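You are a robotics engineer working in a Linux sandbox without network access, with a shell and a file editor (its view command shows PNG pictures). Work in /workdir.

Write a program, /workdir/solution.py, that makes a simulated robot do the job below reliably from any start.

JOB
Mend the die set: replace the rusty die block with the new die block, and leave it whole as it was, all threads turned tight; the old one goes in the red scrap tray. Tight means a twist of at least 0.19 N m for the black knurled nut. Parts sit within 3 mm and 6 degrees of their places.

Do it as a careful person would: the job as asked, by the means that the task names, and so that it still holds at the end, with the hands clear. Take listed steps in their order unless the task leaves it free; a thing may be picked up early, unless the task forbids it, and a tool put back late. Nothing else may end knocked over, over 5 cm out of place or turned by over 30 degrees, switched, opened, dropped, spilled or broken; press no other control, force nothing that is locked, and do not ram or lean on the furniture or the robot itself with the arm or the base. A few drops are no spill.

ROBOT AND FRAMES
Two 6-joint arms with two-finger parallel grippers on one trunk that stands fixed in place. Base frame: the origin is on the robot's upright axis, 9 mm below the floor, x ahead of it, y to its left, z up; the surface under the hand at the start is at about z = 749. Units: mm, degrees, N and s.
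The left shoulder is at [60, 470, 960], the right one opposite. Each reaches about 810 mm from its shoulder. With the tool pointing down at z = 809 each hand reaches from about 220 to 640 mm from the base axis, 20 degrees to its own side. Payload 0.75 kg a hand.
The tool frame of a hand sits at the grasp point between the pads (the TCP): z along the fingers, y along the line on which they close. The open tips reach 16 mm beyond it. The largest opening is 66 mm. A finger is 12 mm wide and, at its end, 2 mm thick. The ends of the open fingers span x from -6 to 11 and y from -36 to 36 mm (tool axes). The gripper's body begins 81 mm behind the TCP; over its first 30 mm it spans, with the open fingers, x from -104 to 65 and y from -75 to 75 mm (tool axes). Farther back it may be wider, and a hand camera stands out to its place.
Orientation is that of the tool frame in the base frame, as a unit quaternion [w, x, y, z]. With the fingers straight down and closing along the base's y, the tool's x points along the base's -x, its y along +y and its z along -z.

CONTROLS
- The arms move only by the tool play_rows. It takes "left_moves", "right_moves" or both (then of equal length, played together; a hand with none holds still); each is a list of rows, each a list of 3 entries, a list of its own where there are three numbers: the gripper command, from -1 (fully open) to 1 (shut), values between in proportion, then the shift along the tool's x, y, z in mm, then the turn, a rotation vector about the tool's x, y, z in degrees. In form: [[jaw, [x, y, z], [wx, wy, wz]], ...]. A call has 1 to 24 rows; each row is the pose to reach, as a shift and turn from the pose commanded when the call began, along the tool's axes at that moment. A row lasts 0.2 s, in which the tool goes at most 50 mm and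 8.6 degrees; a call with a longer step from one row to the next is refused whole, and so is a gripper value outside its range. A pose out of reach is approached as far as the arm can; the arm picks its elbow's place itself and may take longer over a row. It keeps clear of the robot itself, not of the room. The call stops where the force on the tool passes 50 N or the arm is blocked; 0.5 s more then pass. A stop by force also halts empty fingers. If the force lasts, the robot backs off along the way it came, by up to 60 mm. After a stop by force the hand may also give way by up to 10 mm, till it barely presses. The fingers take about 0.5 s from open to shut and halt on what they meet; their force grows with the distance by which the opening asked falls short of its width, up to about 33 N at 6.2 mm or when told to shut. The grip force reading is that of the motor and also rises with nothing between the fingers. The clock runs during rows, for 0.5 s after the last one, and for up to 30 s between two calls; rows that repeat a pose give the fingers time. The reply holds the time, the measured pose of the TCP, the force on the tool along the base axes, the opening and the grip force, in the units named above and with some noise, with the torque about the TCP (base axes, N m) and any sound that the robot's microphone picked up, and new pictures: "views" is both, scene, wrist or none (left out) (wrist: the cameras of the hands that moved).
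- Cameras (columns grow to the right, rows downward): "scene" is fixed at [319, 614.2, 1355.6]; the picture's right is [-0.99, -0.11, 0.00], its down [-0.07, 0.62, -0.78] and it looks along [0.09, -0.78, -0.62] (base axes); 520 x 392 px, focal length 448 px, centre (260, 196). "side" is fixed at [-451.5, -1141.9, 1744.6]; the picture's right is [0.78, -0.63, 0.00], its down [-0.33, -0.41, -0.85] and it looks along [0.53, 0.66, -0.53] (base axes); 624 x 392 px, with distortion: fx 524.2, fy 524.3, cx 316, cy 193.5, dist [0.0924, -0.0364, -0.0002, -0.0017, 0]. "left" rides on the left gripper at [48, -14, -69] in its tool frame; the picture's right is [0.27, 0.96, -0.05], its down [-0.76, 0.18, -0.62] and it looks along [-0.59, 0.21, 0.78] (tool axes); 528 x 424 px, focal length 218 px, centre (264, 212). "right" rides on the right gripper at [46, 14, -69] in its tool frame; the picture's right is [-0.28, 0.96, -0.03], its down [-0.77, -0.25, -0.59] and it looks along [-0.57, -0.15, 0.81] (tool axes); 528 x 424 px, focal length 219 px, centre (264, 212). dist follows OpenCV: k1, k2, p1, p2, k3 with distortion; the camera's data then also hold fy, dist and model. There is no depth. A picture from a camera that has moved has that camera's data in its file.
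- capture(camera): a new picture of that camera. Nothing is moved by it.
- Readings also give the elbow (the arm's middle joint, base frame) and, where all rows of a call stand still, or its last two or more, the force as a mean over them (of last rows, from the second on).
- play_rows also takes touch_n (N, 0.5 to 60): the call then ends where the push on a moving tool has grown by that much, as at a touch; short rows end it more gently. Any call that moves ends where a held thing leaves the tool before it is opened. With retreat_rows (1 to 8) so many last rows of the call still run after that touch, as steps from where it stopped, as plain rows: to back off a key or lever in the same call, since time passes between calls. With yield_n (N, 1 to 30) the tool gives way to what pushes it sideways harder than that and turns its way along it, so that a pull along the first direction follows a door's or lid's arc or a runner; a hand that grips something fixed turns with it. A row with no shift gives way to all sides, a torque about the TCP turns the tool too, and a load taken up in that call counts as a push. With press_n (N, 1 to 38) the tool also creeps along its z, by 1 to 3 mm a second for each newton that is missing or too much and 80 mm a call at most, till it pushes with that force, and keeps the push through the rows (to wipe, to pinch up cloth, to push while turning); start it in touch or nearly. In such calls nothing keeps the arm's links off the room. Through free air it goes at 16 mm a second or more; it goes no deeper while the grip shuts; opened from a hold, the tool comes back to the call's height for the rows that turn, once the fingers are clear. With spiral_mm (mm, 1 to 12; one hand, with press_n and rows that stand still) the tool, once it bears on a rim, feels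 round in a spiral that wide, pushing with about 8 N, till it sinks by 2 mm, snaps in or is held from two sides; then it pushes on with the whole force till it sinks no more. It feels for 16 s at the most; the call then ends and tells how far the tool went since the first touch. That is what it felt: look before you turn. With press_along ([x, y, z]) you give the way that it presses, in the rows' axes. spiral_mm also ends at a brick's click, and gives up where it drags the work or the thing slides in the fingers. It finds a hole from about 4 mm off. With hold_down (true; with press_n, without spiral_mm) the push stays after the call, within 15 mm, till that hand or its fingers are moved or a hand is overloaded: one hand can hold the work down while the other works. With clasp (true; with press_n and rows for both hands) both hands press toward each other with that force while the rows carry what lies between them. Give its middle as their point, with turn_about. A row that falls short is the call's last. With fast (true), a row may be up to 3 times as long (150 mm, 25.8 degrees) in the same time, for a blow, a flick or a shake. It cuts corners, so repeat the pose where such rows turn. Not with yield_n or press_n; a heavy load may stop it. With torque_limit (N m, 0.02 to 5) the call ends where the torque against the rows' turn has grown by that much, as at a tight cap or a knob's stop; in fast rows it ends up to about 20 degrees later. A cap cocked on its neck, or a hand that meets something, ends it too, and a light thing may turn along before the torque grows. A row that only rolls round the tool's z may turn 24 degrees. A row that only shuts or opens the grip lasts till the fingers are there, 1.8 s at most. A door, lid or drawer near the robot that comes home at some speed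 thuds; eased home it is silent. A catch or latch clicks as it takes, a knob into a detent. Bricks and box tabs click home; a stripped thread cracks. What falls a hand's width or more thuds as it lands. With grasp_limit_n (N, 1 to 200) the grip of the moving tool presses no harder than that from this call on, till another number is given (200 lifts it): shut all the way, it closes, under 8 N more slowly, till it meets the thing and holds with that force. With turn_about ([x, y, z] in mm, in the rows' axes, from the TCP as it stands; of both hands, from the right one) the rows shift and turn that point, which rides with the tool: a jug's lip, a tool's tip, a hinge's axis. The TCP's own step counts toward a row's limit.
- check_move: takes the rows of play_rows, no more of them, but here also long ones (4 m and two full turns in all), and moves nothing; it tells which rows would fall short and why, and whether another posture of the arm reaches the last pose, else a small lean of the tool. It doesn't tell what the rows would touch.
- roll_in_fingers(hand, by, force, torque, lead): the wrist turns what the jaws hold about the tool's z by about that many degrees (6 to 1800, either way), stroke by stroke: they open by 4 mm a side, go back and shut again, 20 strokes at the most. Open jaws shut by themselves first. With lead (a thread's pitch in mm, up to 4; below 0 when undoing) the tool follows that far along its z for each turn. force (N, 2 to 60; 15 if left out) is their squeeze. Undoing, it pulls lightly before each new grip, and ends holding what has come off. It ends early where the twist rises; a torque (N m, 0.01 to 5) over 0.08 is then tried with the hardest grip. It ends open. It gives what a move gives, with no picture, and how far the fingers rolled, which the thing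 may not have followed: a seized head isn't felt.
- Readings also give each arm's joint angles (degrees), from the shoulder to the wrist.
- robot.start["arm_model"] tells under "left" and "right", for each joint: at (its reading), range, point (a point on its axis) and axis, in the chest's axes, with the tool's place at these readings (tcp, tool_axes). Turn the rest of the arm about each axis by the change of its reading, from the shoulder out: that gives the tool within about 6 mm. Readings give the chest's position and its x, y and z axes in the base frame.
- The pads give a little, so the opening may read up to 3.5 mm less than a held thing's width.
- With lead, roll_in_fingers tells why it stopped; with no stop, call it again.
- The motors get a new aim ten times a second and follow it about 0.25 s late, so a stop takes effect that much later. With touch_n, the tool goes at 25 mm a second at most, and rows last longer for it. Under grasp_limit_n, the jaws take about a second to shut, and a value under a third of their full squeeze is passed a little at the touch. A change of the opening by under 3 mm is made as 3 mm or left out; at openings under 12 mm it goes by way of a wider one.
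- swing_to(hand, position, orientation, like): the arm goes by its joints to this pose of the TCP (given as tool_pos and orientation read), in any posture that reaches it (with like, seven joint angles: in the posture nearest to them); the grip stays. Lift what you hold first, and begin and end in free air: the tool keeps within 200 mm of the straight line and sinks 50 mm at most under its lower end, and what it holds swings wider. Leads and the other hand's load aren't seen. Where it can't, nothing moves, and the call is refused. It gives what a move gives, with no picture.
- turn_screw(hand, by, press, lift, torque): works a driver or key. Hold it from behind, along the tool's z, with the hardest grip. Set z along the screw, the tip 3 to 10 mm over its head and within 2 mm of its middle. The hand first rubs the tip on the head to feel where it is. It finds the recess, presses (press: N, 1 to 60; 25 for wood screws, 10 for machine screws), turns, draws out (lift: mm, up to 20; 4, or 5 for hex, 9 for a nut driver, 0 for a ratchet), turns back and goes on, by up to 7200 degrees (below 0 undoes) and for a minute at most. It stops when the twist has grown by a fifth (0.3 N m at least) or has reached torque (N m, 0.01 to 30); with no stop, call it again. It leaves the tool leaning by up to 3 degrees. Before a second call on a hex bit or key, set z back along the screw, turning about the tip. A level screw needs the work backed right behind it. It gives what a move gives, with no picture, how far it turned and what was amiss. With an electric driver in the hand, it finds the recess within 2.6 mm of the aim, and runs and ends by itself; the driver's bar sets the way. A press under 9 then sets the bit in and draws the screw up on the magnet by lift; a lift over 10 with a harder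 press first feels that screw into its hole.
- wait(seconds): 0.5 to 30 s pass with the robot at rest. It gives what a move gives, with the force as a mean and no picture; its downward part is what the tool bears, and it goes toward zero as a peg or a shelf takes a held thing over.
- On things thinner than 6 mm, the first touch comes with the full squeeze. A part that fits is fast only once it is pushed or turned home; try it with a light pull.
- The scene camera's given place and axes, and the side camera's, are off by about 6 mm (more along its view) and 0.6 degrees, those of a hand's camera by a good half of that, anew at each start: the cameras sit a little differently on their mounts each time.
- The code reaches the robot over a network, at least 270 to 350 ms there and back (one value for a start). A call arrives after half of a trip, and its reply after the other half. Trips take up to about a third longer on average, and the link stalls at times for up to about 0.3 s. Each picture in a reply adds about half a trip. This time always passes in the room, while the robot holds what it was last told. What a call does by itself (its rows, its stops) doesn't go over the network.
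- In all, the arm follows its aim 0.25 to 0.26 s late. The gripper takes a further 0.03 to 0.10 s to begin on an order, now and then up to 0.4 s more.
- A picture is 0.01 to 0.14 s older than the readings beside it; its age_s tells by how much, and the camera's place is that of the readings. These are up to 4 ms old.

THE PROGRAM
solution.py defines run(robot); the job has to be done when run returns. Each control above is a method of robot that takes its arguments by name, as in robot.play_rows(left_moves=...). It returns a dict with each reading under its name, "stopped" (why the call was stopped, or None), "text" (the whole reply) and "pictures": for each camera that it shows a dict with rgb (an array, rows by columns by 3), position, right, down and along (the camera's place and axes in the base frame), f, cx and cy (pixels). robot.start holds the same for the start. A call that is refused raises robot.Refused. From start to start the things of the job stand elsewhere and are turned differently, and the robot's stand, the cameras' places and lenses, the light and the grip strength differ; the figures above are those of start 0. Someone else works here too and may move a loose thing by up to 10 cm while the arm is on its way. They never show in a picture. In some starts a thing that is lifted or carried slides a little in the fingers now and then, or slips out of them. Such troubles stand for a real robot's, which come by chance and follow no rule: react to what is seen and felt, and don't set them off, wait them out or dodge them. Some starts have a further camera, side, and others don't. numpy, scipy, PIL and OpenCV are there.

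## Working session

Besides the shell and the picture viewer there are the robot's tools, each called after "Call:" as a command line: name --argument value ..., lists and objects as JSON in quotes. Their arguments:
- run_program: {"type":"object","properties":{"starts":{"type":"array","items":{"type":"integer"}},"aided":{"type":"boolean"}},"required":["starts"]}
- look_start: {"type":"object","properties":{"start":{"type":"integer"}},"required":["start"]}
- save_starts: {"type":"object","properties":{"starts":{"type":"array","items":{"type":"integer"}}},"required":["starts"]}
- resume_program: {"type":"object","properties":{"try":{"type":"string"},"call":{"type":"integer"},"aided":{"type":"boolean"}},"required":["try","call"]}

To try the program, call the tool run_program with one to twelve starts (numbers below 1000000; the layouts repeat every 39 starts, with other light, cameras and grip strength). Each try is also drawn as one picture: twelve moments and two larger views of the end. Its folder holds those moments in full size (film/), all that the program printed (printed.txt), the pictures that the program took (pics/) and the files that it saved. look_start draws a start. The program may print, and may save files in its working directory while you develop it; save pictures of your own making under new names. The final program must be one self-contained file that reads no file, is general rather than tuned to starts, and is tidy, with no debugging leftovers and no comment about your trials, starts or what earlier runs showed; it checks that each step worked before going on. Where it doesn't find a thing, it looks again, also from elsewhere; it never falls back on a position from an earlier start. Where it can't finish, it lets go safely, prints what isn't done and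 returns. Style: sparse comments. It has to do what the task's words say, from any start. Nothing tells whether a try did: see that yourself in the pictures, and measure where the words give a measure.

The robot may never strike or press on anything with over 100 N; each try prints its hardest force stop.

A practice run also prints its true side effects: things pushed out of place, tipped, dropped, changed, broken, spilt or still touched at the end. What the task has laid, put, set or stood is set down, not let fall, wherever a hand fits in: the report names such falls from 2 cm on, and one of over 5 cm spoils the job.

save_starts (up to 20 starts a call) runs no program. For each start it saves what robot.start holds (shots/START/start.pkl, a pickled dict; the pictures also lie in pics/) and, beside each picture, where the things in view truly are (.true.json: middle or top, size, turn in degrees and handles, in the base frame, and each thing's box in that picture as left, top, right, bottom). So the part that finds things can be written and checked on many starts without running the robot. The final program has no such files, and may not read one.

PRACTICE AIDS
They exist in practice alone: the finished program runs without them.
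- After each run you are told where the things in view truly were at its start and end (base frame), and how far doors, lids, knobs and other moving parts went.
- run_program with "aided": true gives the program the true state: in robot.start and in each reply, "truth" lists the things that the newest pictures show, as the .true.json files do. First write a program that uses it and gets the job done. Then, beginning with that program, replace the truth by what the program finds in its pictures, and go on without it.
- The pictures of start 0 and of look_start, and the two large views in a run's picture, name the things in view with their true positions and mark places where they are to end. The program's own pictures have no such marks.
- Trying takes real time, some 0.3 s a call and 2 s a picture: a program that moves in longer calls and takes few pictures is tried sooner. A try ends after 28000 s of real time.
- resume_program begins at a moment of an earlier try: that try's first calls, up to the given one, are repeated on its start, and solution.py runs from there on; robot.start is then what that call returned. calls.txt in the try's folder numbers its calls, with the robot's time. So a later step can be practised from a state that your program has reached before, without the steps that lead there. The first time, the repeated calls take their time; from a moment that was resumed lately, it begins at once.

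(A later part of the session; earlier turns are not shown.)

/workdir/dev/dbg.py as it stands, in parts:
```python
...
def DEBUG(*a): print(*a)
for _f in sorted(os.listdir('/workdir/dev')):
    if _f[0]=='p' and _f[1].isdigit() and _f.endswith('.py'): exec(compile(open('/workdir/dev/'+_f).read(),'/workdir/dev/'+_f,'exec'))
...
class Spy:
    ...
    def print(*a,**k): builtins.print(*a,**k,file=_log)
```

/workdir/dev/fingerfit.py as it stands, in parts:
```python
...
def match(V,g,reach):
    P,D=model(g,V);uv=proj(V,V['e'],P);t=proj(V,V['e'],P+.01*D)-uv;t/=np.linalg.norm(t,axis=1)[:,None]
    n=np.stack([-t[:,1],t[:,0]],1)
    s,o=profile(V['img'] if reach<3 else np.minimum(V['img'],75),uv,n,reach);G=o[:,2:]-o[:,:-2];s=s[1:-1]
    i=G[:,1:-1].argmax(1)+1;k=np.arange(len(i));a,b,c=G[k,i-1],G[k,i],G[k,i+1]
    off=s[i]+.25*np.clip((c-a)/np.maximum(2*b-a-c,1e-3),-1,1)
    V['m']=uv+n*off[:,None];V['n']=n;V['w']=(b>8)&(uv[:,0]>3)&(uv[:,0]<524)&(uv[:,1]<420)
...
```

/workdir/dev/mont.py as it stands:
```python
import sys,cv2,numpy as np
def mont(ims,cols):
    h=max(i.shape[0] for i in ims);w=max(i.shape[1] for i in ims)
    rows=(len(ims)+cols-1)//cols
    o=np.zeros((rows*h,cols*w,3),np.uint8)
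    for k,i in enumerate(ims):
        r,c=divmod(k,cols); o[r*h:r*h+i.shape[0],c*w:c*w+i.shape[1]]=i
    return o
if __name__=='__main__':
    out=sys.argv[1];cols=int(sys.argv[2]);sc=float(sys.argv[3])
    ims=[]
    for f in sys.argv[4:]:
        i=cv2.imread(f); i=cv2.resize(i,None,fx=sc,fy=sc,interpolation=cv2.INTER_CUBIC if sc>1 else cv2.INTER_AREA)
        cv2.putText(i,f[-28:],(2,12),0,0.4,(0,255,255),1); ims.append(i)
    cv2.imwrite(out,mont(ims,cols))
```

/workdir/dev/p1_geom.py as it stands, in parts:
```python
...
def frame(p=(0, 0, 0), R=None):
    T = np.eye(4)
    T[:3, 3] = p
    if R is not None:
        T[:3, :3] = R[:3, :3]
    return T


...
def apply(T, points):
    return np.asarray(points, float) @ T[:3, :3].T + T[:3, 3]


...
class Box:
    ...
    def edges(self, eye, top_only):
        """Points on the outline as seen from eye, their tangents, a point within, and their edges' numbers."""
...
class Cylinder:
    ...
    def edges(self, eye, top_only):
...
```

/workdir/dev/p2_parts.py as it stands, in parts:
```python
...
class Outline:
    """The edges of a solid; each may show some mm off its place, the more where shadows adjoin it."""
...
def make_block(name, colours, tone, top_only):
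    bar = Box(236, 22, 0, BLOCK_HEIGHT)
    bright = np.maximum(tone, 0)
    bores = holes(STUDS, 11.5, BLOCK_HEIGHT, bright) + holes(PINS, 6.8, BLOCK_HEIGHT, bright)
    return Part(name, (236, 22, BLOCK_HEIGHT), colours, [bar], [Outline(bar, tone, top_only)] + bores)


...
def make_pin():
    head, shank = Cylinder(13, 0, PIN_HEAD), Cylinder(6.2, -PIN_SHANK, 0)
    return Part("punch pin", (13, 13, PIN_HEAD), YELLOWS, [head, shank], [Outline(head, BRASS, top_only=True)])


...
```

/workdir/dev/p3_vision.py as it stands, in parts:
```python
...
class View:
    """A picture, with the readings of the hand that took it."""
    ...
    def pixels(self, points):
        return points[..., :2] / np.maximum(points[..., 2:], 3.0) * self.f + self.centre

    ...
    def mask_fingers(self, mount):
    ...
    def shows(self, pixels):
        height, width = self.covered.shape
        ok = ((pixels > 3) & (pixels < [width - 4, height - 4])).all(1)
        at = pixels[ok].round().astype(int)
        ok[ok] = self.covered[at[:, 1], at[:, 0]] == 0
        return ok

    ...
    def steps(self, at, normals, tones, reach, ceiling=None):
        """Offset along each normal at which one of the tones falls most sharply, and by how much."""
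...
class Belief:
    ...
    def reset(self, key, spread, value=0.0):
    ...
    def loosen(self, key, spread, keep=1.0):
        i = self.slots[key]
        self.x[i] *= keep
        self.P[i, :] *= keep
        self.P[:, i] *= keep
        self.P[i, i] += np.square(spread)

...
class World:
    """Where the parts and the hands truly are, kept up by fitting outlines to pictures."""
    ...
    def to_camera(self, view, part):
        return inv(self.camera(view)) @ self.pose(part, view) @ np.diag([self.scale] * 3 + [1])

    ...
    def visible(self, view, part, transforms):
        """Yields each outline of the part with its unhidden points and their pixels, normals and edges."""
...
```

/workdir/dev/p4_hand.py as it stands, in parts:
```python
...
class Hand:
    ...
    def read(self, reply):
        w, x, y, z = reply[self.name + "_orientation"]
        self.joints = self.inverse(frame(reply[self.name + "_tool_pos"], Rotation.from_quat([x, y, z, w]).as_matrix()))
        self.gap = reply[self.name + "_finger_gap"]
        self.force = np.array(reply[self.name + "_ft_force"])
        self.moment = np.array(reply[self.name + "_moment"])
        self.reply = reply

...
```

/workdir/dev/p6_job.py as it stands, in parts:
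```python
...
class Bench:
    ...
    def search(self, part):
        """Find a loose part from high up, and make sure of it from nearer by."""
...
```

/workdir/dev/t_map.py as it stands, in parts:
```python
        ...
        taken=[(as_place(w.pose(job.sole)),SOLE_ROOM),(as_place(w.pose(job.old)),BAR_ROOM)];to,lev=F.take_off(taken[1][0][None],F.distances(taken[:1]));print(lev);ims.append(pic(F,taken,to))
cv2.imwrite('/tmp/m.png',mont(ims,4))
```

```bash
cd /workdir && cat dev/p1_geom.py; ls runs | tr '\n' ' '
```

```text
"""Replace the rusty die block of a die set, guided by the wrist cameras."""
from collections import Counter

import cv2
import numpy as np
from numpy.linalg import inv, norm
from scipy.spatial.transform import Rotation

UP = np.array([0.0, 0.0, 1.0])
CROSS_EDGE = 4  # edges along a part's length have lower numbers


# ---------------------------------------------------------------- geometry

def rot(vector):
    return cv2.Rodrigues(np.radians(np.asarray(vector, float)))[0]


def rot_y(angle):
    return rot([0, angle, 0])


def rot_z(angle):
    return rot([0, 0, angle])


def rotvec(R):
    return Rotation.from_matrix(R[:3, :3]).as_rotvec(degrees=True)


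def frame(p=(0, 0, 0), R=None):
    T = np.eye(4)
    T[:3, 3] = p
    if R is not None:
        T[:3, :3] = R[:3, :3]
    return T


def nudge(T, d):
    """T shifted by d[:3] and turned about its own origin by d[3:]."""
    return frame(T[:3, 3] + d[:3], rot(d[3:]) @ T[:3, :3])


def shifted(T, d):
    return frame(T[:3, 3] + d, T)


def apply(T, points):
    return np.asarray(points, float) @ T[:3, :3].T + T[:3, 3]


def difference(A, B):
    return np.r_[A[:3, 3] - B[:3, 3], rotvec(A[:3, :3] @ B[:3, :3].T)]


def unit(v):
    return v / np.maximum(norm(v, axis=-1, keepdims=True), 1e-9)


def heading(v):
    return np.degrees(np.arctan2(v[1], v[0]))


def wrap(angle, period=360):
    return (angle + period / 2) % period - period / 2


def tilt(T):
    return np.degrees(np.arccos(np.clip(abs(T[2, 2]), 0, 1)))


class Box:
    def __init__(self, length, width, z0, z1, y=0.0):
        self.lo = np.array([-length / 2, y - width / 2, z0])
        self.hi = np.array([length / 2, y + width / 2, z1])

    def hit(self, eye, rays):
        a, b = (self.lo - eye) / rays, (self.hi - eye) / rays
        near, far = np.minimum(a, b).max(1), np.maximum(a, b).min(1)
        return np.where((near < far) & (far > 0), near, np.inf)

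    def edges(self, eye, top_only):
        """Points on the outline as seen from eye, their tangents, a point within, and their edges' numbers."""
        facing = np.array([eye < self.lo, eye > self.hi])
        middle = (self.lo + self.hi) / 2
        if top_only:
            facing &= np.array([[0, 0, 0], [0, 0, 1]], bool)
            middle[2] = self.hi[2]
        ends = np.array([self.lo, self.hi])
        points, tangents, numbers = [np.zeros((0, 3))], [np.zeros((0, 3))], []
        for a, b, c in ((0, 1, 2), (1, 2, 0), (2, 0, 1)):
            length = self.hi[a] - self.lo[a]
            count = int(max(length / 4, min(length / 2, 10)))
            for i, j in ((0, 0), (0, 1), (1, 0), (1, 1)):
                if facing[i, b] != facing[j, c]:
                    p = np.zeros((count, 3))
                    p[:, a] = np.linspace(self.lo[a] + 2.5, self.hi[a] - 2.5, count)
                    p[:, b], p[:, c] = ends[i, b], ends[j, c]
                    points.append(p)
                    tangents.append(np.tile(np.eye(3)[a], (count, 1)))
                    numbers += [CROSS_EDGE * a + 2 * i + j] * count
        return np.vstack(points), np.vstack(tangents), middle, np.array(numbers, int)


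class Cylinder:
    def __init__(self, diameter, z0, z1, x=0.0):
        self.r, self.z0, self.z1 = diameter / 2, z0, z1
        self.foot = np.array([x, 0.0, 0.0])

    def hit(self, eye, rays):
        o = eye - self.foot
        a, b = (rays[:, :2] ** 2).sum(1), rays[:, :2] @ o[:2]
        square = b * b - a * (o[:2] @ o[:2] - self.r ** 2)
        root = np.sqrt(np.maximum(square, 0))
        u, v = (self.z0 - o[2]) / rays[:, 2], (self.z1 - o[2]) / rays[:, 2]
        near = np.maximum((-b - root) / a, np.minimum(u, v))
        far = np.minimum((-b + root) / a, np.maximum(u, v))
        return np.where((square > 0) & (near < far) & (far > 0), near, np.inf)

    def edges(self, eye, top_only):
        o = eye - self.foot
        angles = np.linspace(0, 2 * np.pi, int(12 + 2 * self.r), endpoint=False)
        out = np.c_[np.cos(angles), np.sin(angles), 0 * angles]
        if top_only:
            out = out[:len(out) * int(o[2] > self.z1)]
            top = self.foot + self.z1 * UP
            return top + self.r * out, np.cross(UP, out), top, np.full(len(out), CROSS_EDGE)
        points, tangents = [], []
        for z, cap_seen in ((self.z0, o[2] < self.z0), (self.z1, o[2] > self.z1)):
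            rim = out[(out @ o > self.r) != cap_seen]
            points.append(self.r * rim + z * UP)
            tangents.append(np.cross(UP, rim))
        if norm(o[:2]) > 1.5 * self.r:
            heights = np.arange(self.z0 + 1, self.z1 - 0.5, 2.0)
            half = np.degrees(np.arccos(self.r / norm(o[:2])))
            for side in (-half, half):
                points.append(self.r * rot_z(heading(o) + side)[:, 0] + np.outer(heights, UP))
                tangents.append(np.tile(UP, (len(heights), 1)))
        points, middle = self.foot + np.vstack(points), self.foot + (self.z0 + self.z1) / 2 * UP
        return points, np.vstack(tangents), middle, np.full(len(points), CROSS_EDGE)


003_start0 004_start0 005_start0 005_start13 005_start20 006_start13 007_start13 008_start13 009_start13 010_start0 010_start12 010_start14 010_start20 010_start26 010_start27 010_start30 010_start5 010_start7 010_start8 011_start7 012_start7 013_start7 014_start7 015_start7 016_start7 017_start0 017_start1 017_start2 017_start3 017_start5 017_start8 018_start1 019_start1 020_start1 021_start1 022_start1 022_start8 023_start11 023_start14 023_start23 023_start3 023_start32 023_start5 
```

```bash
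cd /workdir && cat > dev/held.py <<'E'
import sys,glob,pickle,re; sys.path.insert(0,'/workdir/dev')
from dbg import *
from mont import mont
def held_frames(word,runs='runs/0*'):
    out=[]
    for d in sorted(glob.glob('/workdir/'+runs)):
        try: L=open(d+'/log.txt').read().split('\n')
        except: continue
        for l in L:
            m=re.match(r'   f(\d+) '+word+r':\S+ \[(.*)\]',l)
            if m and os.path.exists(f'{d}/v{m[1]}.pkl'):
                if out and out[-1][:2]==(d,m[1]): out.pop()
                out.append((d,m[1],l))
    return out
def crop_model(rgb,f,T,solids,half,sc,text='',centre=(0,0,4),overlay=True):
    c=np.array([263.5,211.5]);px=lambda P:(lambda q:q[...,:2]/q[...,2:]*f+c)(apply(T,P))
    m=px(np.array(centre,float)).round().astype(int)
    im=cv2.getRectSubPix(rgb,(2*half+1,2*half+1),tuple(map(float,m)))[...,::-1]
    im=cv2.resize(im,None,fx=sc,fy=sc,interpolation=cv2.INTER_CUBIC)
    for s in solids if overlay else ():
        for top in(False,True):
            for u in px(s.edges(inv(T)[:3,3],top)[0]): cv2.circle(im,tuple(((u-m+half+.5)*sc).astype(int).tolist()),1,(255,0,255),-1)
    cv2.putText(im,text,(2,12),0,.4,(0,255,255),1)
    return im
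def load(d,n,name):
    rgb,f,Ts=pickle.load(open(f'{d}/v{n}.pkl','rb'))
    T=min((T for k,T in Ts.items() if k[0]==name),key=lambda T:norm(T[:3,3]-[0,0,85]))
    return rgb,f,T
if __name__=='__main__':
    fr=held_frames('punch');print(len(fr),Counter(x[0][-12:] for x in fr))
    ims=[];last=(None,0)
    for d,n,l in fr:
        if d==last[0] and int(n)-last[1]<9: continue
        last=(d,int(n))
        ims.append(crop_model(*load(d,n,'punch pin'),make_pin().solids,28,4,d.split('/')[-1]+' '+n,overlay=False))
    print(len(ims));cv2.imwrite('/tmp/m.png',mont(ims[-40:],8))
E
python dev/held.py
```

```text
107 Counter({'s/012_start7': 17, '/023_start23': 10, 's/017_start2': 8, '/023_start11': 8, '/023_start32': 8, 's/017_start0': 6, 's/017_start1': 6, 's/017_start3': 6, 's/017_start5': 6, 's/017_start8': 6, 's/022_start1': 6, 's/022_start8': 6, '/023_start14': 6, 's/023_start5': 6, 's/023_start3': 2})
52
```

View /tmp/m.png

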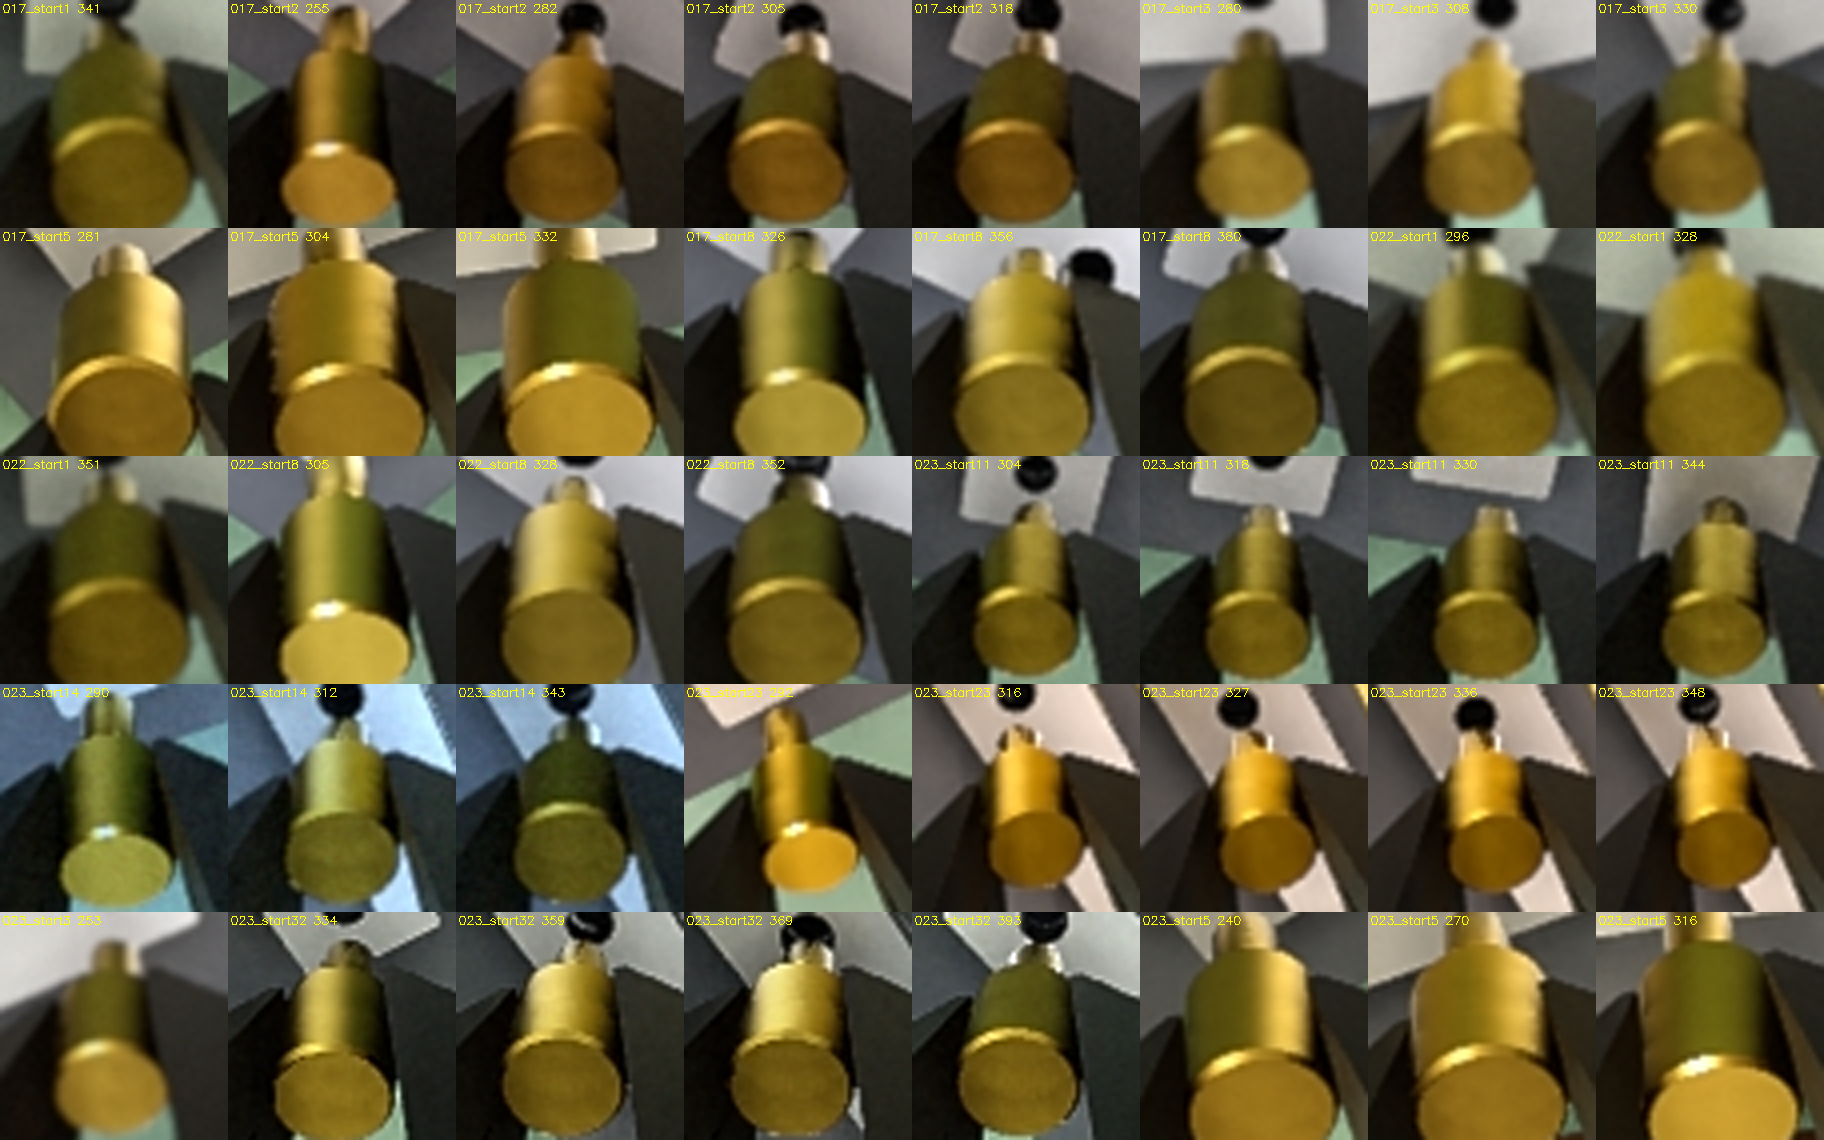

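```bash
cd /workdir && cat > dev/t_held.py <<'E'
from held import *
import dbg
_jobs={}
def job_of(d):
    if d not in _jobs:
        f=sorted(glob.glob(d+'/ck_*.pkl'),key=os.path.getmtime)
        _jobs[d]=pickle.load(open(f[-1],'rb'))[0] if f else None
    return _jobs[d]
def setup(d,n,l,name,part,gap):
    job=job_of(d)
    if job is None: return
    rgb,f,T=load(d,n,name);k=norm(T[:3,0]);hand=job.right
    b=np.array(l.split('[')[1].strip('] ').split(),float)
    P=hand.mount@T@np.diag([1/k]*3+[1]);O=frame(P[:3,3]-b[:3],rot(-b[3:])@P[:3,:3])
    w=World();w.belief.reset('scale',[1e-3],k);w.belief.reset(hand.errors[0],[1e-3]*6);w.belief.reset(hand.errors[1],[1e-3]*6);hand.world=w
    hand.gap=gap*k-1.5
    v=View(dict(rgb=rgb,f=f,cx=264,cy=212,position=[0,0,0],right=[1,0,0],down=[0,1,0],along=[0,0,1]),hand);v.mask_fingers(hand.mount)
    w.put(part,hand,O,[0.5,0.15,0.7,0.5,0.7,0.4])
    return w,v,O
if __name__=='__main__':
    ims=[];last=(None,0)
    for d,n,l in held_frames('punch'):
        if d==last[0] and int(n)-last[1]<9: continue
        last=(d,int(n))
        pin=make_pin();pin.outlines=[Outline(pin.solids[0],BRASS)]
        r=setup(d,n,l,'punch pin',pin,13)
        if not r: continue
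        w,v,O=r;T0=w.to_camera(v,pin)
        w.belief.loosen(pin,SLID);m=w.fit(v,[pin])[pin]
        print(d[-11:],n,O[:3,3].round(1),m.good,m.seen,w.belief[pin][[0,2,4]],'was',l[8:20],np.array(l.split('[')[1].strip('] ').split(),float)[[0,2,4]])
        ims.append(crop_model(v.rgb,v.f,T0,pin.solids,34,6,d.split('/')[-1]+' '+n,centre=(0,0,7)))
    cv2.imwrite('/tmp/m.png',mont(ims[-40::4],5))
E
cd dev && python t_held.py | tail -42
```

```text
/017_start1 292 [ 4.8 -0.  20.1] 11 16 [-0.65 -0.11 -0.39] was punch:8/13 [ [-0.26 -0.42  0.38]
/017_start1 315 [ 3.5  0.  18.6] 7 15 [-0.42 -0.17 -0.42] was punch:10/13  [-0.05 -0.02  0.33]
/017_start1 341 [ 4.6 -0.  20. ] 9 15 [-0.14 -0.05 -0.5 ] was punch:11/12  [-0.09 -0.1   0.33]
/017_start2 255 [ 4.7  0.  20.1] 7 12 [-0.54  0.2  -0.06] was punch:6/8 [- [-0.17 -0.09  0.34]
/017_start2 282 [ 3.5  0.  19.1] 11 12 [-0.53  0.71 -0.46] was punch:8/11 [ [0.05 0.39 0.49]
/017_start2 305 [ 3.2 -0.  19.8] 5 12 [ 0.36  1.15 -0.77] was punch:9/10 [ [ 0.81  0.71 -0.08]
/017_start2 318 [ 3.2  0.  19.8] 7 13 [ 1.04  0.86 -0.36] was punch:9/10 [ [0.93 1.11 1.41]
/017_start3 280 [ 4.3  0.  18.9] 6 11 [ 0.04  0.52 -0.12] was punch:7/7 [  [0.09 0.24 0.41]
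/017_start3 308 [ 5.   0.  20.3] 5 12 [-0.19  0.42 -0.41] was punch:6/9 [  [0.04 0.5  0.45]
/017_start3 330 [ 3.5 -0.  19.2] 6 11 [ 0.32  0.82 -0.35] was punch:5/8 [  [0.23 0.46 0.27]
/017_start5 281 [10.3  0.  31.8] 20 30 [-1.57 -1.04  1.  ] was punch:12/14  [-0.77 -2.03  2.85]
/017_start5 304 [ 4.4  0.  19.2] 12 16 [ 0.06  0.3  -0.38] was punch:8/13 [ [ 0.28  0.11 -0.24]
/017_start5 332 [ 7.7  0.  24.6] 17 22 [-0.27  0.2  -0.11] was punch:11/12  [ 0.19 -0.34 -0.24]
/017_start8 326 [ 3.7 -0.  18.7] 9 14 [-0.36 -0.03 -0.42] was punch:10/14  [ 0.1  -0.34  0.01]
/017_start8 356 [ 3.6 -0.  18.1] 13 14 [-0.05  0.4  -0.66] was punch:11/12  [0.29 0.4  0.25]
/017_start8 380 [ 4.6 -0.  19.8] 10 15 [ 0.46 -0.02 -0.46] was punch:11/13  [ 0.25 -0.14  0.08]
/022_start1 296 [ 3.3  0.  18.2] 11 15 [-0.99 -0.04 -0.41] was punch:12/13  [-0.51 -0.23  0.63]
/022_start1 328 [ 3.5 -0.  18.8] 9 14 [-0.28 -0.12 -0.52] was punch:9/12 [ [ 0.12 -0.19  0.15]
/022_start1 351 [ 4.6 -0.  19.3] 3 14 [-0.37 -0.29  0.18] was punch:7/12 [ [-1.09 -1.24  0.76]
/022_start8 305 [ 4.3 -0.  19.1] 8 13 [ 0.13  0.29 -0.32] was punch:8/14 [ [ 0.35 -0.37 -0.1 ]
/022_start8 328 [ 3.8  0.  18.2] 10 14 [-0.22  0.4  -0.44] was punch:8/12 [ [0.2  0.4  0.12]
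/022_start8 352 [ 4.1  0.  19.7] 10 14 [-0.16  0.31 -0.66] was punch:11/13  [0.17 0.08 0.28]
023_start11 304 [ 3.7 -0.  18.3] 11 12 [-0.35  0.02  0.12] was punch:8/11 [ [1.07 1.36 4.35]
023_start11 318 [ 3.7 -0.  18.3] 1 12 [ 0.14  0.69 -0.42] was punch:11/12  [ 2.81 -0.44  6.74]
023_start11 330 [ 3.7 -0.  18.3] 8 12 [-0.1  -0.16  0.18] was punch:11/12  [ 2.82 -0.23  7.13]
023_start11 344 [ 3.7 -0.  18.3] 9 12 [ 0.09  0.53 -0.52] was punch:8/12 [ [ 2.45 -0.42  7.35]
023_start14 290 [ 3.7 -0.  19.2] 11 14 [-0.14  0.12 -0.28] was punch:9/13 [ [ 0.14 -0.06  0.02]
023_start14 312 [ 4.2 -0.  19.2] 8 14 [-0.39  0.39 -0.39] was punch:5/11 [ [0.22 0.21 0.03]
023_start14 343 [ 3.6 -0.  19.3] 6 12 [ 0.33 -0.2   0.06] was punch:9/12 [ [ 0.14 -0.18  0.04]
023_start23 292 [ 4.7 -0.  20. ] 13 15 [ 0.21  0.68 -0.27] was punch:11/12  [0.32 0.45 0.33]
023_start23 316 [ 3.9 -0.  19.1] 7 13 [ 0.09  0.45 -0.35] was punch:7/11 [ [ 1.04 -1.01 -3.95]
023_start23 327 [ 4.   0.  19.1] 7 12 [ 0.25  0.5  -0.54] was punch:8/11 [ [ 2.11 -2.22 -4.68]
023_start23 336 [ 3.9  0.  19.1] 8 13 [ 0.03  0.47 -0.44] was punch:7/11 [ [ 2.29 -2.55 -4.51]
023_start23 348 [ 4.  -0.  19.1] 8 13 [-0.02  0.43 -0.45] was punch:8/11 [ [ 2.25 -2.71 -3.64]
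/023_start3 253 [ 3.8  0.  18.4] 4 10 [-0.16  0.18 -0.14] was punch:7/8 [  [ 0.   -0.02  0.19]
023_start32 334 [ 3.5  0.  18.2] 9 11 [-0.48 -0.06 -0.32] was punch:7/11 [ [-0.05  0.01  0.36]
023_start32 359 [ 3.6 -0.  18. ] 11 11 [-0.27 -0.21 -0.41] was punch:7/9 [  [ 0.04 -0.32  0.06]
023_start32 369 [ 3.6 -0.  18. ] 10 11 [-0.32 -0.21 -0.33] was punch:6/9 [  [ 0.31 -0.91 -0.32]
023_start32 393 [ 4.7 -0.  18.6] 9 11 [-0.34  0.07  0.26] was punch:10/10  [-0.43 -0.03  0.58]
/023_start5 240 [ 3.8  0.  21.5] 13 16 [-0.11  0.99 -0.54] was punch:10/14  [0.46 0.55 0.09]
/023_start5 270 [ 5.5 -0.  20.8] 14 17 [-0.11  0.1  -0.3 ] was punch:9/12 [ [ 0.12 -0.11 -0.18]
/023_start5 316 [ 3.9 -0.  18.6] 13 15 [ 0.08  0.31 -0.26] was punch:10/13  [ 0.23  0.23 -0.13]
```

View /tmp/m.png

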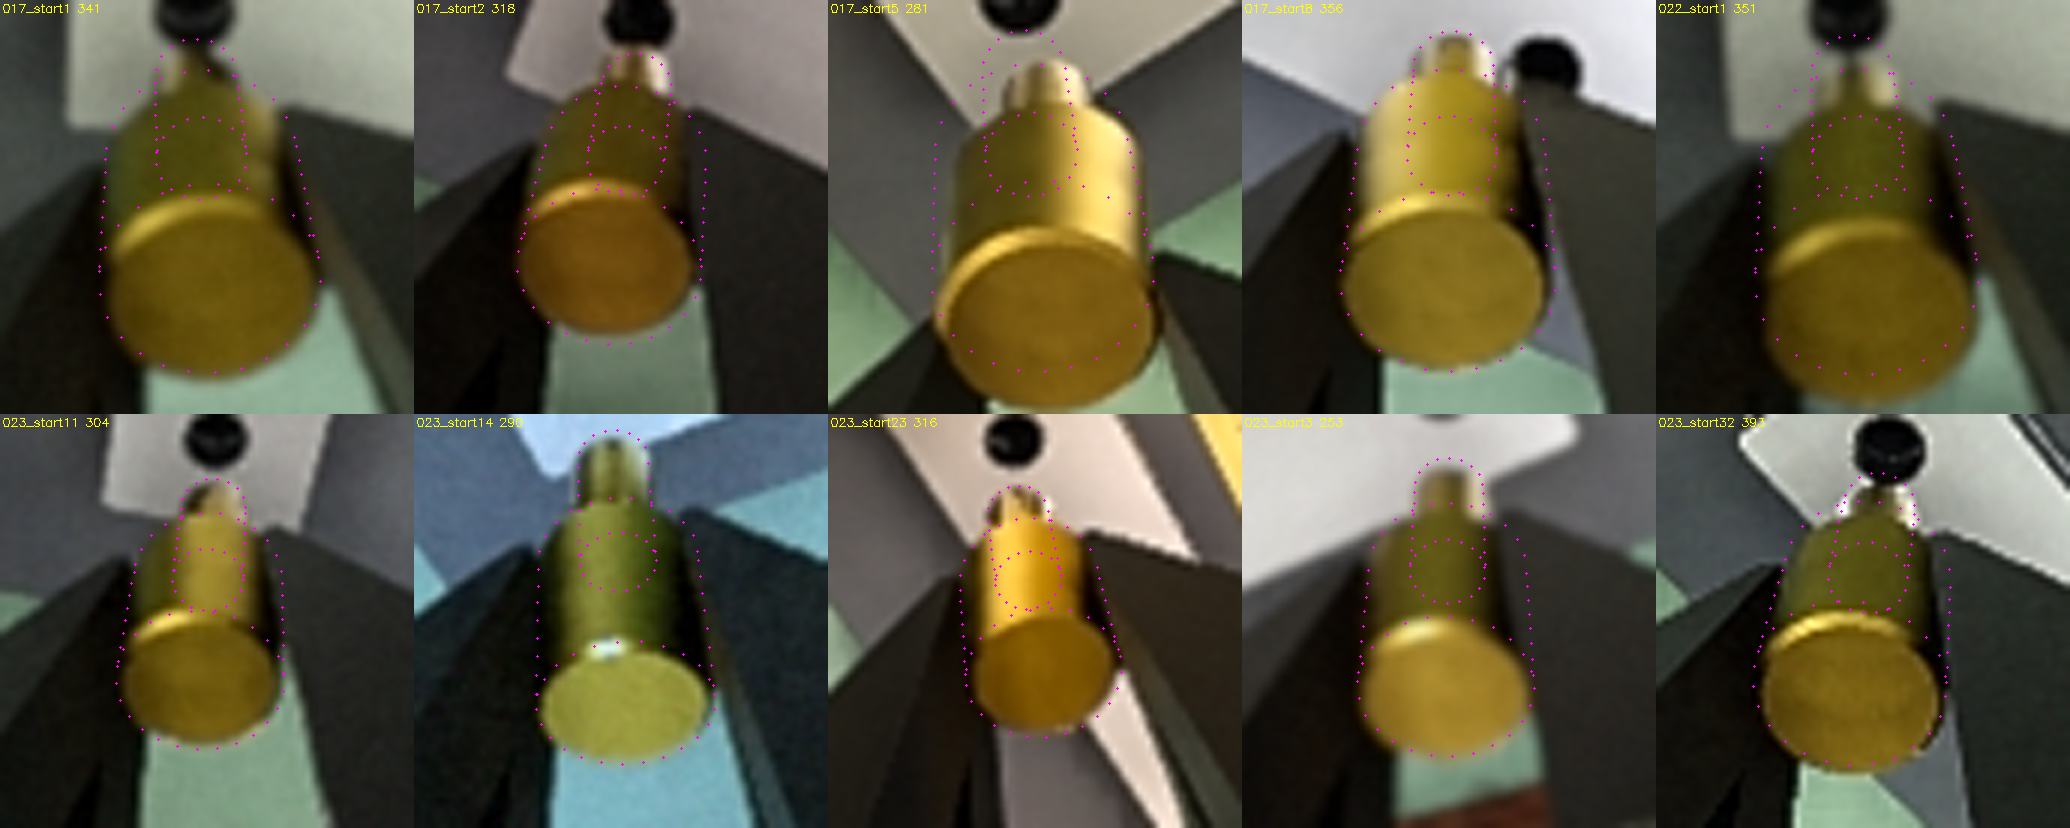

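```bash
cd /workdir/dev && cat > /tmp/a.py <<'E'
import sys;sys.path.insert(0,'/workdir/dev')
from held import *
for word in ('nut','new','retainer','rusty'):
    fr=held_frames(word);B=np.array([np.array(l.split('[')[1].strip('] ').split(),float) for _,_,l in fr])
    print(word,len(fr),'median',np.median(B,0),'mad',np.median(abs(B-np.median(B,0)),0))
    last=None
    for (d,n,l),b in zip(fr,B):
        if abs(b[[0,2]]).max()>1.3 or abs(b[4])>2:
            if last and last[0]==d and int(n)-last[1]<15: last=(d,int(n));continue
            last=(d,int(n));print('   ',d[-12:],l[3:])
E
python /tmp/a.py; cd ../runs; grep -c LOST 0*/log.txt | grep -v ":0"
```

```text
nut 67 median [-0.22 -0.36 -0.61 -0.12 -0.78  0.  ] mad [0.17 0.12 0.24 0.24 0.39 0.  ]
    s/014_start7 f423 nut:43/44(h18/18) [-2.68 -0.28 -1.25 -0.53 -0.22  0.  ]
    s/014_start7 f440 nut:44/45(h18/18) [-2.89 -0.32 -1.56 -0.52 -0.11  0.  ]
    s/014_start7 f456 nut:44/45(h18/18) [-3.06 -0.35 -1.88 -0.49  0.19  0.  ]
    s/014_start7 f475 nut:43/44(h18/18) [-2.92 -0.36 -0.28 -0.5  -0.5   0.  ]
    s/014_start7 f518 nut:44/45(h18/18) [-3.76 -0.42 -0.42 -0.24 -0.71  0.  ]
    s/015_start7 f527 nut:45/45 [-2.31 -0.1  -0.41 -0.34 -0.38 -0.  ]
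    s/017_start8 f623 nut:49/50 [-1.44 -0.15 -1.25 -0.25 -0.51 -0.  ]
    s/022_start8 f576 nut:39/44 [ 0.63  0.03  1.56  0.02 -0.88  0.  ]
new 65 median [ 0.11 -0.08  0.12  0.1  -0.04  0.06] mad [0.27 0.03 0.17 0.12 0.07 0.04]
    /023_start11 f273 new:139/154(x90/92) [-0.15 -0.03  2.09  0.01  0.13  0.03]
retainer 57 median [-0.21 -0.05 -0.48 -0.05 -0.17 -0.11] mad [0.31 0.05 0.65 0.1  0.29 0.13]
    s/012_start7 f395 retainer:84/109(h27/36) [-1.57 -0.17 -1.53 -0.19 -0.62 -0.18]
    s/022_start8 f388 retainer:77/106(x21/34) [-0.18  0.21 -1.16  0.34  2.53  0.35]
    /023_start32 f467 retainer:72/82(x26/27) [-0.27  0.08 -2.07  0.12  0.05 -0.59]
    /023_start32 f519 retainer:59/82(x11/27) [-0.11 -0.03 -1.44 -0.05  0.63 -0.6 ]
    /023_start32 f587 retainer:67/83(x23/28) [-1.75 -0.25 -1.21 -0.3   1.41 -0.01]
    s/023_start5 f346 retainer:105/114(x37/37) [ 0.19 -0.08  2.29 -0.04 -0.29 -0.06]
    s/023_start5 f476 retainer:82/115(x27/37) [-0.31 -0.04 -1.78  0.05  0.04 -0.06]
rusty 11 median [-2.12 -0.01  1.44  0.07 -2.21  0.01] mad [2.2  0.05 1.36 0.32 2.92 0.18]
    s/017_start1 f594 rusty:114/172(x93/99) [-5.51 -0.06  7.28  0.39  6.42  0.31]
    s/017_start2 f562 rusty:104/140(x74/87) [-2.01  0.05  0.18 -0.27 -2.21  0.68]
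    s/017_start5 f560 rusty:130/160(x81/84) [-2.12 -0.03  1.44  0.49 -7.83 -0.08]
    s/018_start1 f589 rusty:134/172(x86/92) [-9.   -0.01  4.97  0.04 -5.17  0.01]
015_start7/log.txt:1
017_start0/log.txt:2
017_start1/log.txt:6
017_start2/log.txt:1
017_start3/log.txt:1
017_start5/log.txt:1
017_start8/log.txt:6
018_start1/log.txt:1
023_start32/log.txt:12
023_start5/log.txt:12
```

```bash
cd /workdir/dev && cat > t_pin.py <<'E'
from t_held import *
def frames(runs):
    for d in sorted(sum((glob.glob('/workdir/runs/'+r) for r in runs),[])):
        job=job_of(d)
        if job is None: continue
        ns=sorted({m[1] for m in re.finditer(r'   f(\d+) .*punch:',open(d+'/log.txt').read())}|{m[1] for m in re.finditer(r'   f(\d+) .*\nSITS punch.*True',open(d+'/log.txt').read())})
        for n in ns:
            if not os.path.exists(f'{d}/v{n}.pkl'): continue
            rgb,f,Ts=pickle.load(open(f'{d}/v{n}.pkl','rb'))
            yield d,n,job,rgb,f,Ts
data=[]
for d,n,job,rgb,f,Ts in frames(['017*','022*','023*']):
    hand=job.right;parts={}
    for (name,i),T in Ts.items():
        p={'die set':make_sole,'retainer':make_retainer,'nut':make_nut,'punch pin':make_pin,'scrap tray':make_tray}.get(name,lambda:make_block(name,GREYS,STEEL,True))();parts[p]=T
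    ret=[T for p,T in parts.items() if p.name=='retainer'][0];sole=[T for p,T in parts.items() if p.name=='die set'][0]
    if norm(ret[:3,3]-sole[:3,3])<100 and (inv(sole)@ret)[2,3]>30: continue
    new=[T for p,T in parts.items() if p.name=='new die block'][0]
    if re.search(rf'f{n} .*\nSITS punch.*True',open(d+'/log.txt').read()):
        p=[p for p,T in parts.items() if p.name=='punch pin' and norm(T[:3,3])>5000][0]
        parts[p]=min((new@frame([x,0,15]) for x in PINS),key=lambda T:norm(T[:2,3]))
    heldp=[p for p,T in parts.items() if p.name=='punch pin' and norm((hand.mount@T)[:3,3]-[4,0,19])<8]
    hand.gap=11.5 if heldp else 30
    v=View(dict(rgb=rgb,f=f,cx=264,cy=212,position=[0,0,0],right=[1,0,0],down=[0,1,0],along=[0,0,1]),hand);v.mask_fingers(hand.mount)
    for p,T in parts.items():
        if p.name=='punch pin' and 30<T[2,3]<200:
            kind='held' if p in heldp else 'new' if abs((inv(new)@T)[1,3])<2 else 'old'
            if kind=='held' and d[-2:] in('11','23'): continue
            data.append((kind,d,n,v,p,parts))
w=World()
for tone in [(0.3,1,-0.9),(0,1,-1),(0,1,-1.2),(0.15,1,-1.0)]:
  for geom in [(13,0,16),(12.8,0.3,15.3)]:
    R={}
    for kind,d,n,v,p,parts in data:
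        head=Cylinder(*geom);p.solids=[head,p.solids[1]];p.outlines=[Outline(head,tone)]
        for o,pts,at,nr,e in w.visible(v,p,parts):
            off,st=v.steps(at,nr,o.tones,3.0);zoom=v.f/apply(parts[p],pts)[:,2];off=np.where(st>2.5,off/zoom,9)
            for g,sel in(('top',pts[:,2]>=geom[2]-.01),('bot',pts[:,2]<=geom[1]+.01),('side',(pts[:,2]>geom[1]+.01)&(pts[:,2]<geom[2]-.01))):
                R.setdefault((kind,g),[]).extend(off[sel])
    print(tone,geom)
    for kind in('held','new','old'):
        print('   ',kind,' | '.join(f'{g} n{len(R[kind,g])} med {np.median(R[kind,g]):.2f} in {np.mean(abs(np.array(R[kind,g])-np.median(R[kind,g]))<0.4):.2f}' for g in('top','bot','side')))
E
python t_pin.py
```

```text
(0.3, 1, -0.9) (13, 0, 16)
    held top n382 med -0.14 in 0.91 | bot n501 med -0.37 in 0.41 | side n8 med -0.42 in 0.88
    new top n1170 med 0.25 in 0.17 | bot n1080 med 9.00 in 0.53 | side n1441 med 0.50 in 0.06
    old top n1441 med -0.14 in 0.83 | bot n1309 med 9.00 in 0.73 | side n1744 med -0.37 in 0.39
(0.3, 1, -0.9) (12.8, 0.3, 15.3)
    held top n375 med 0.36 in 0.86 | bot n483 med -0.25 in 0.41 | side n8 med -0.29 in 0.88
    new top n1138 med 0.91 in 0.12 | bot n1030 med 0.74 in 0.03 | side n1262 med 0.45 in 0.07
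    old top n1376 med 0.24 in 0.69 | bot n1265 med 9.00 in 0.66 | side n1527 med -0.34 in 0.35
(0, 1, -1) (13, 0, 16)
    held top n382 med -0.04 in 0.92 | bot n501 med -0.55 in 0.61 | side n8 med -0.59 in 0.75
    new top n1170 med 0.11 in 0.21 | bot n1080 med 0.02 in 0.08 | side n1441 med 0.03 in 0.15
    old top n1441 med -0.13 in 0.83 | bot n1309 med 9.00 in 0.53 | side n1744 med -0.39 in 0.59
(0, 1, -1) (12.8, 0.3, 15.3)
    held top n375 med 0.46 in 0.89 | bot n483 med -0.36 in 0.60 | side n8 med -0.49 in 0.75
    new top n1138 med 0.79 in 0.13 | bot n1030 med 0.12 in 0.11 | side n1262 med 0.11 in 0.16
    old top n1376 med 0.26 in 0.71 | bot n1265 med 9.00 in 0.50 | side n1527 med -0.31 in 0.58
(0, 1, -1.2) (13, 0, 16)
    held top n382 med 0.00 in 0.92 | bot n501 med -0.54 in 0.67 | side n8 med -0.66 in 0.75
    new top n1170 med 0.09 in 0.22 | bot n1080 med -0.06 in 0.15 | side n1441 med -0.00 in 0.21
    old top n1441 med -0.12 in 0.79 | bot n1309 med -0.48 in 0.54 | side n1744 med -0.36 in 0.71
(0, 1, -1.2) (12.8, 0.3, 15.3)
    held top n375 med 0.51 in 0.89 | bot n483 med -0.34 in 0.70 | side n8 med -0.48 in 0.75
    new top n1138 med 0.77 in 0.13 | bot n1030 med 0.10 in 0.18 | side n1262 med 0.07 in 0.21
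    old top n1376 med 0.29 in 0.72 | bot n1265 med -0.28 in 0.55 | side n1527 med -0.29 in 0.72
(0.15, 1, -1.0) (13, 0, 16)
    held top n382 med -0.06 in 0.91 | bot n501 med -0.47 in 0.49 | side n8 med -0.46 in 0.88
    new top n1170 med 0.16 in 0.20 | bot n1080 med 0.21 in 0.05 | side n1441 med 0.10 in 0.11
    old top n1441 med -0.13 in 0.83 | bot n1309 med 9.00 in 0.62 | side n1744 med -0.39 in 0.50
(0.15, 1, -1.0) (12.8, 0.3, 15.3)
    held top n375 med 0.43 in 0.87 | bot n483 med -0.34 in 0.49 | side n8 med -0.39 in 0.88
    new top n1138 med 0.80 in 0.13 | bot n1030 med 0.26 in 0.07 | side n1262 med 0.17 in 0.12
    old top n1376 med 0.26 in 0.70 | bot n1265 med 9.00 in 0.57 | side n1527 med -0.35 in 0.47
```

```bash
cd /workdir/dev && sed -i 's/key=lambda T:norm(T\[:2,3\]))/key=lambda T:norm((hand.mount@T)[:2,3]))/; s/^for tone in .*/for tone in [(0,1,-1.2),(0,1,-1.5),(-0.15,1.2,-1.3)]:/; s/^  for geom in .*/  for geom in [(12.2,0.2,16.5)]:/' t_pin.py && python t_pin.py
```

```text
(0, 1, -1.2) (12.2, 0.2, 16.5)
    held top n414 med 0.07 in 0.91 | bot n506 med -0.10 in 0.70 | side n10 med -0.28 in 0.70
    new top n1134 med 0.23 in 0.18 | bot n1029 med 0.29 in 0.21 | side n1440 med 0.43 in 0.21
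    old top n1366 med -0.02 in 0.72 | bot n1272 med -0.03 in 0.53 | side n1739 med 0.03 in 0.71
(0, 1, -1.5) (12.2, 0.2, 16.5)
    held top n414 med 0.12 in 0.85 | bot n506 med -0.09 in 0.70 | side n10 med -0.29 in 0.70
    new top n1134 med 0.34 in 0.13 | bot n1029 med 0.37 in 0.22 | side n1440 med 0.45 in 0.21
    old top n1366 med 0.04 in 0.54 | bot n1272 med -0.04 in 0.83 | side n1739 med 0.11 in 0.72
(-0.15, 1.2, -1.3) (12.2, 0.2, 16.5)
    held top n414 med 0.06 in 0.89 | bot n506 med -0.11 in 0.72 | side n10 med -0.28 in 0.70
    new top n1134 med 0.23 in 0.17 | bot n1029 med 0.29 in 0.22 | side n1440 med 0.45 in 0.21
    old top n1366 med -0.03 in 0.69 | bot n1272 med -0.02 in 0.57 | side n1739 med 0.06 in 0.72
```

```bash
cd /workdir/dev && cat >> t_pin.py <<'E'
ims=[crop_model(v.rgb,v.f,parts[p],p.solids[:1],26,4,d[-11:]+' '+n,centre=(0,0,8)) for kind,d,n,v,p,parts in data if kind=='new' and v.shows(v.pixels(parts[p][None,:3,3]))[0]]
print(len(ims));cv2.imwrite('/tmp/m.png',mont(ims[::3][:32],8))
E
python t_pin.py | tail -1
```

```text
92
```

View /tmp/m.png

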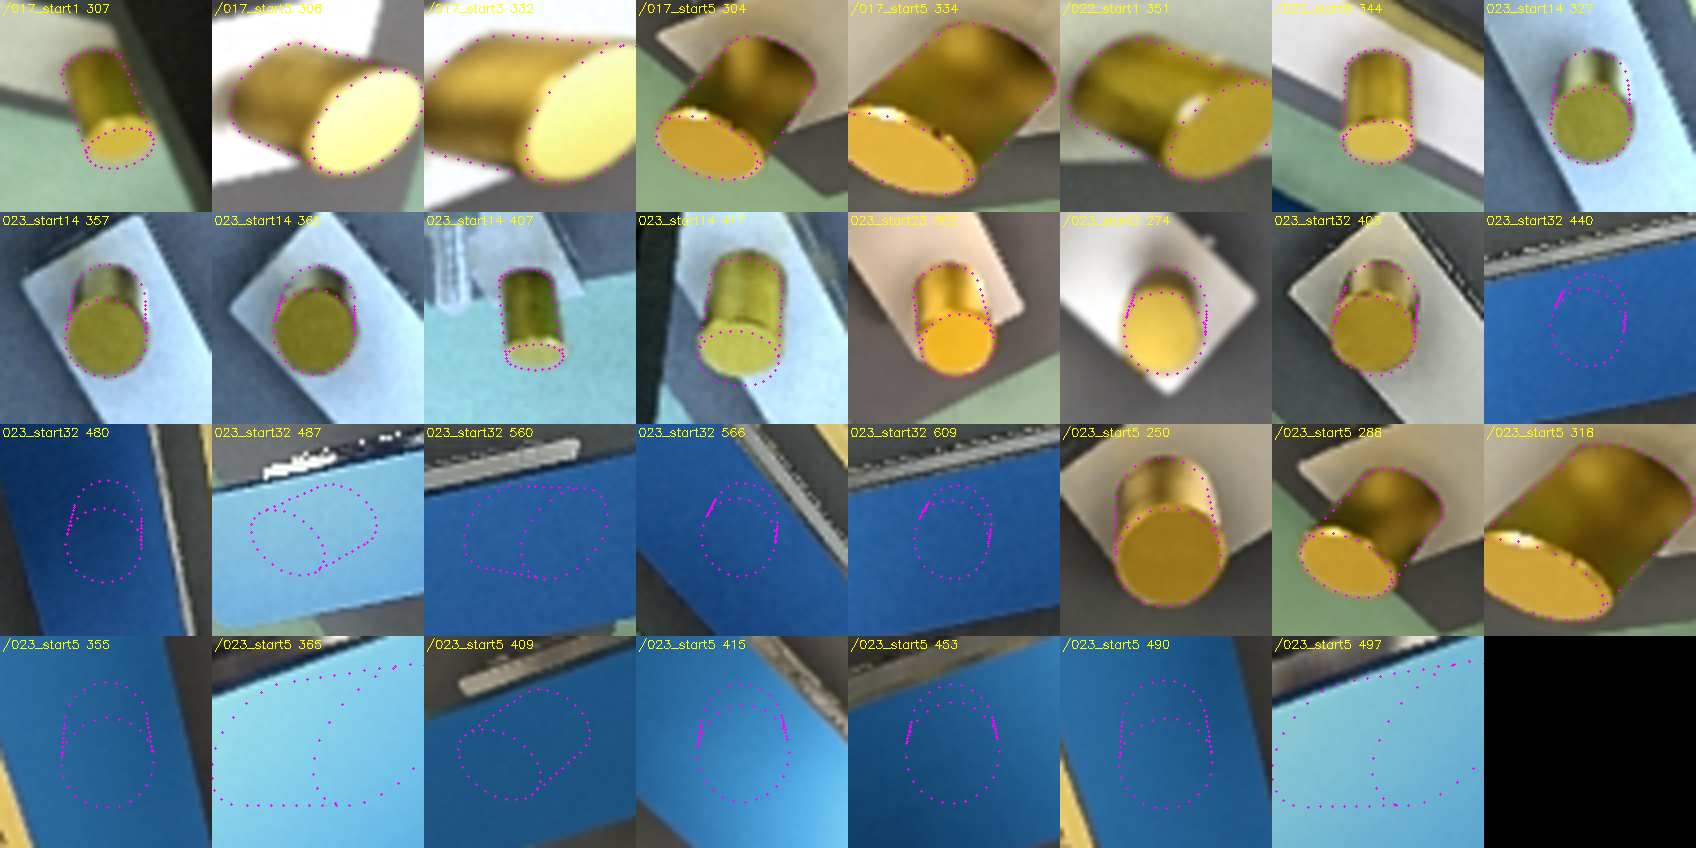

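```bash
cd /workdir/dev && python - <<'E'
s=open('t_pin.py').read()
s=s[:s.index('w=World()\nfor tone')].replace("if norm(ret[:3,3]-sole[:3,3])<100 and (inv(sole)@ret)[2,3]>30: continue","if (inv(sole)@ret)[2,3]>30: continue")
s+='''w=World()
C=(0,1,-1.2);B=(0.3,1,-0.9)
body=Cylinder(12.2,0.2,16.5);cap=Cylinder(12.8,16,16)
opts={'top B':[Outline(cap,B,True)],'top C':[Outline(cap,C,True)],'top BC':[Outline(cap,[B,C],True)],'sil C':[Outline(body,C)],'sil BC':[Outline(body,[B,C])],
'sil C,-blue':[Outline(body,[C,(0,0,-.7)])],'sil C,-red':[Outline(body,[C,(-.8,1.2,-.4)])],'sil 3':[Outline(body,[C,(-.8,1.2,-.4),(0,0,-.5)])]}
for name,outl in opts.items():
    R={}
    for kind,d,n,v,p,parts in data:
        if d.endswith('14') and int(n)>370: continue
        p.solids=[outl[0].solid,p.solids[1]];p.outlines=outl;g=[];offs=[]
        for o,pts,at,nr,e in w.visible(v,p,parts):
            off,st=v.steps(at,nr,o.tones,2.3);zoom=v.f/apply(parts[p],pts)[:,2]
            g+=list((st>2.5)&(abs(off)<0.45+2.2*np.hypot(.15,.2*zoom)))
        if len(g)>7: R.setdefault(kind,[]).append(np.mean(g))
    print(f'{name:12}',' | '.join(f'{k} n{len(R[k])} {np.percentile(R[k],[0,5,20,50])}' for k in R))
'''
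open('t_pin.py','w').write(s)
E
python t_pin.py
```

```text
top B        old n105 [0.38 0.92 0.96 1.  ] | held n62 [0.54 0.64 0.75 0.87] | new n43 [0.16 0.38 0.7  0.92]
top C        old n105 [0.   0.38 0.78 0.96] | held n62 [0.38 0.55 0.69 0.8 ] | new n43 [0.26 0.51 0.71 0.83]
top BC       old n105 [0.38 0.88 0.96 1.  ] | held n62 [0.62 0.67 0.76 0.89] | new n43 [0.16 0.6  0.85 0.96]
sil C        old n113 [0.   0.42 0.76 0.85] | held n65 [0.53 0.67 0.83 0.93] | new n47 [0.08 0.56 0.78 0.88]
sil BC       old n113 [0.   0.51 0.75 0.85] | held n65 [0.53 0.67 0.83 0.93] | new n47 [0.33 0.6  0.8  0.93]
sil C,-blue  old n113 [0.25 0.8  0.95 0.97] | held n65 [0.5  0.83 0.91 0.93] | new n47 [0.42 0.64 0.78 0.93]
sil C,-red   old n113 [0.   0.54 0.78 0.88] | held n65 [0.53 0.67 0.83 0.93] | new n47 [0.08 0.56 0.78 0.88]
sil 3        old n113 [0.25 0.74 0.91 0.97] | held n65 [0.5  0.77 0.86 0.93] | new n47 [0.42 0.64 0.78 0.93]
```

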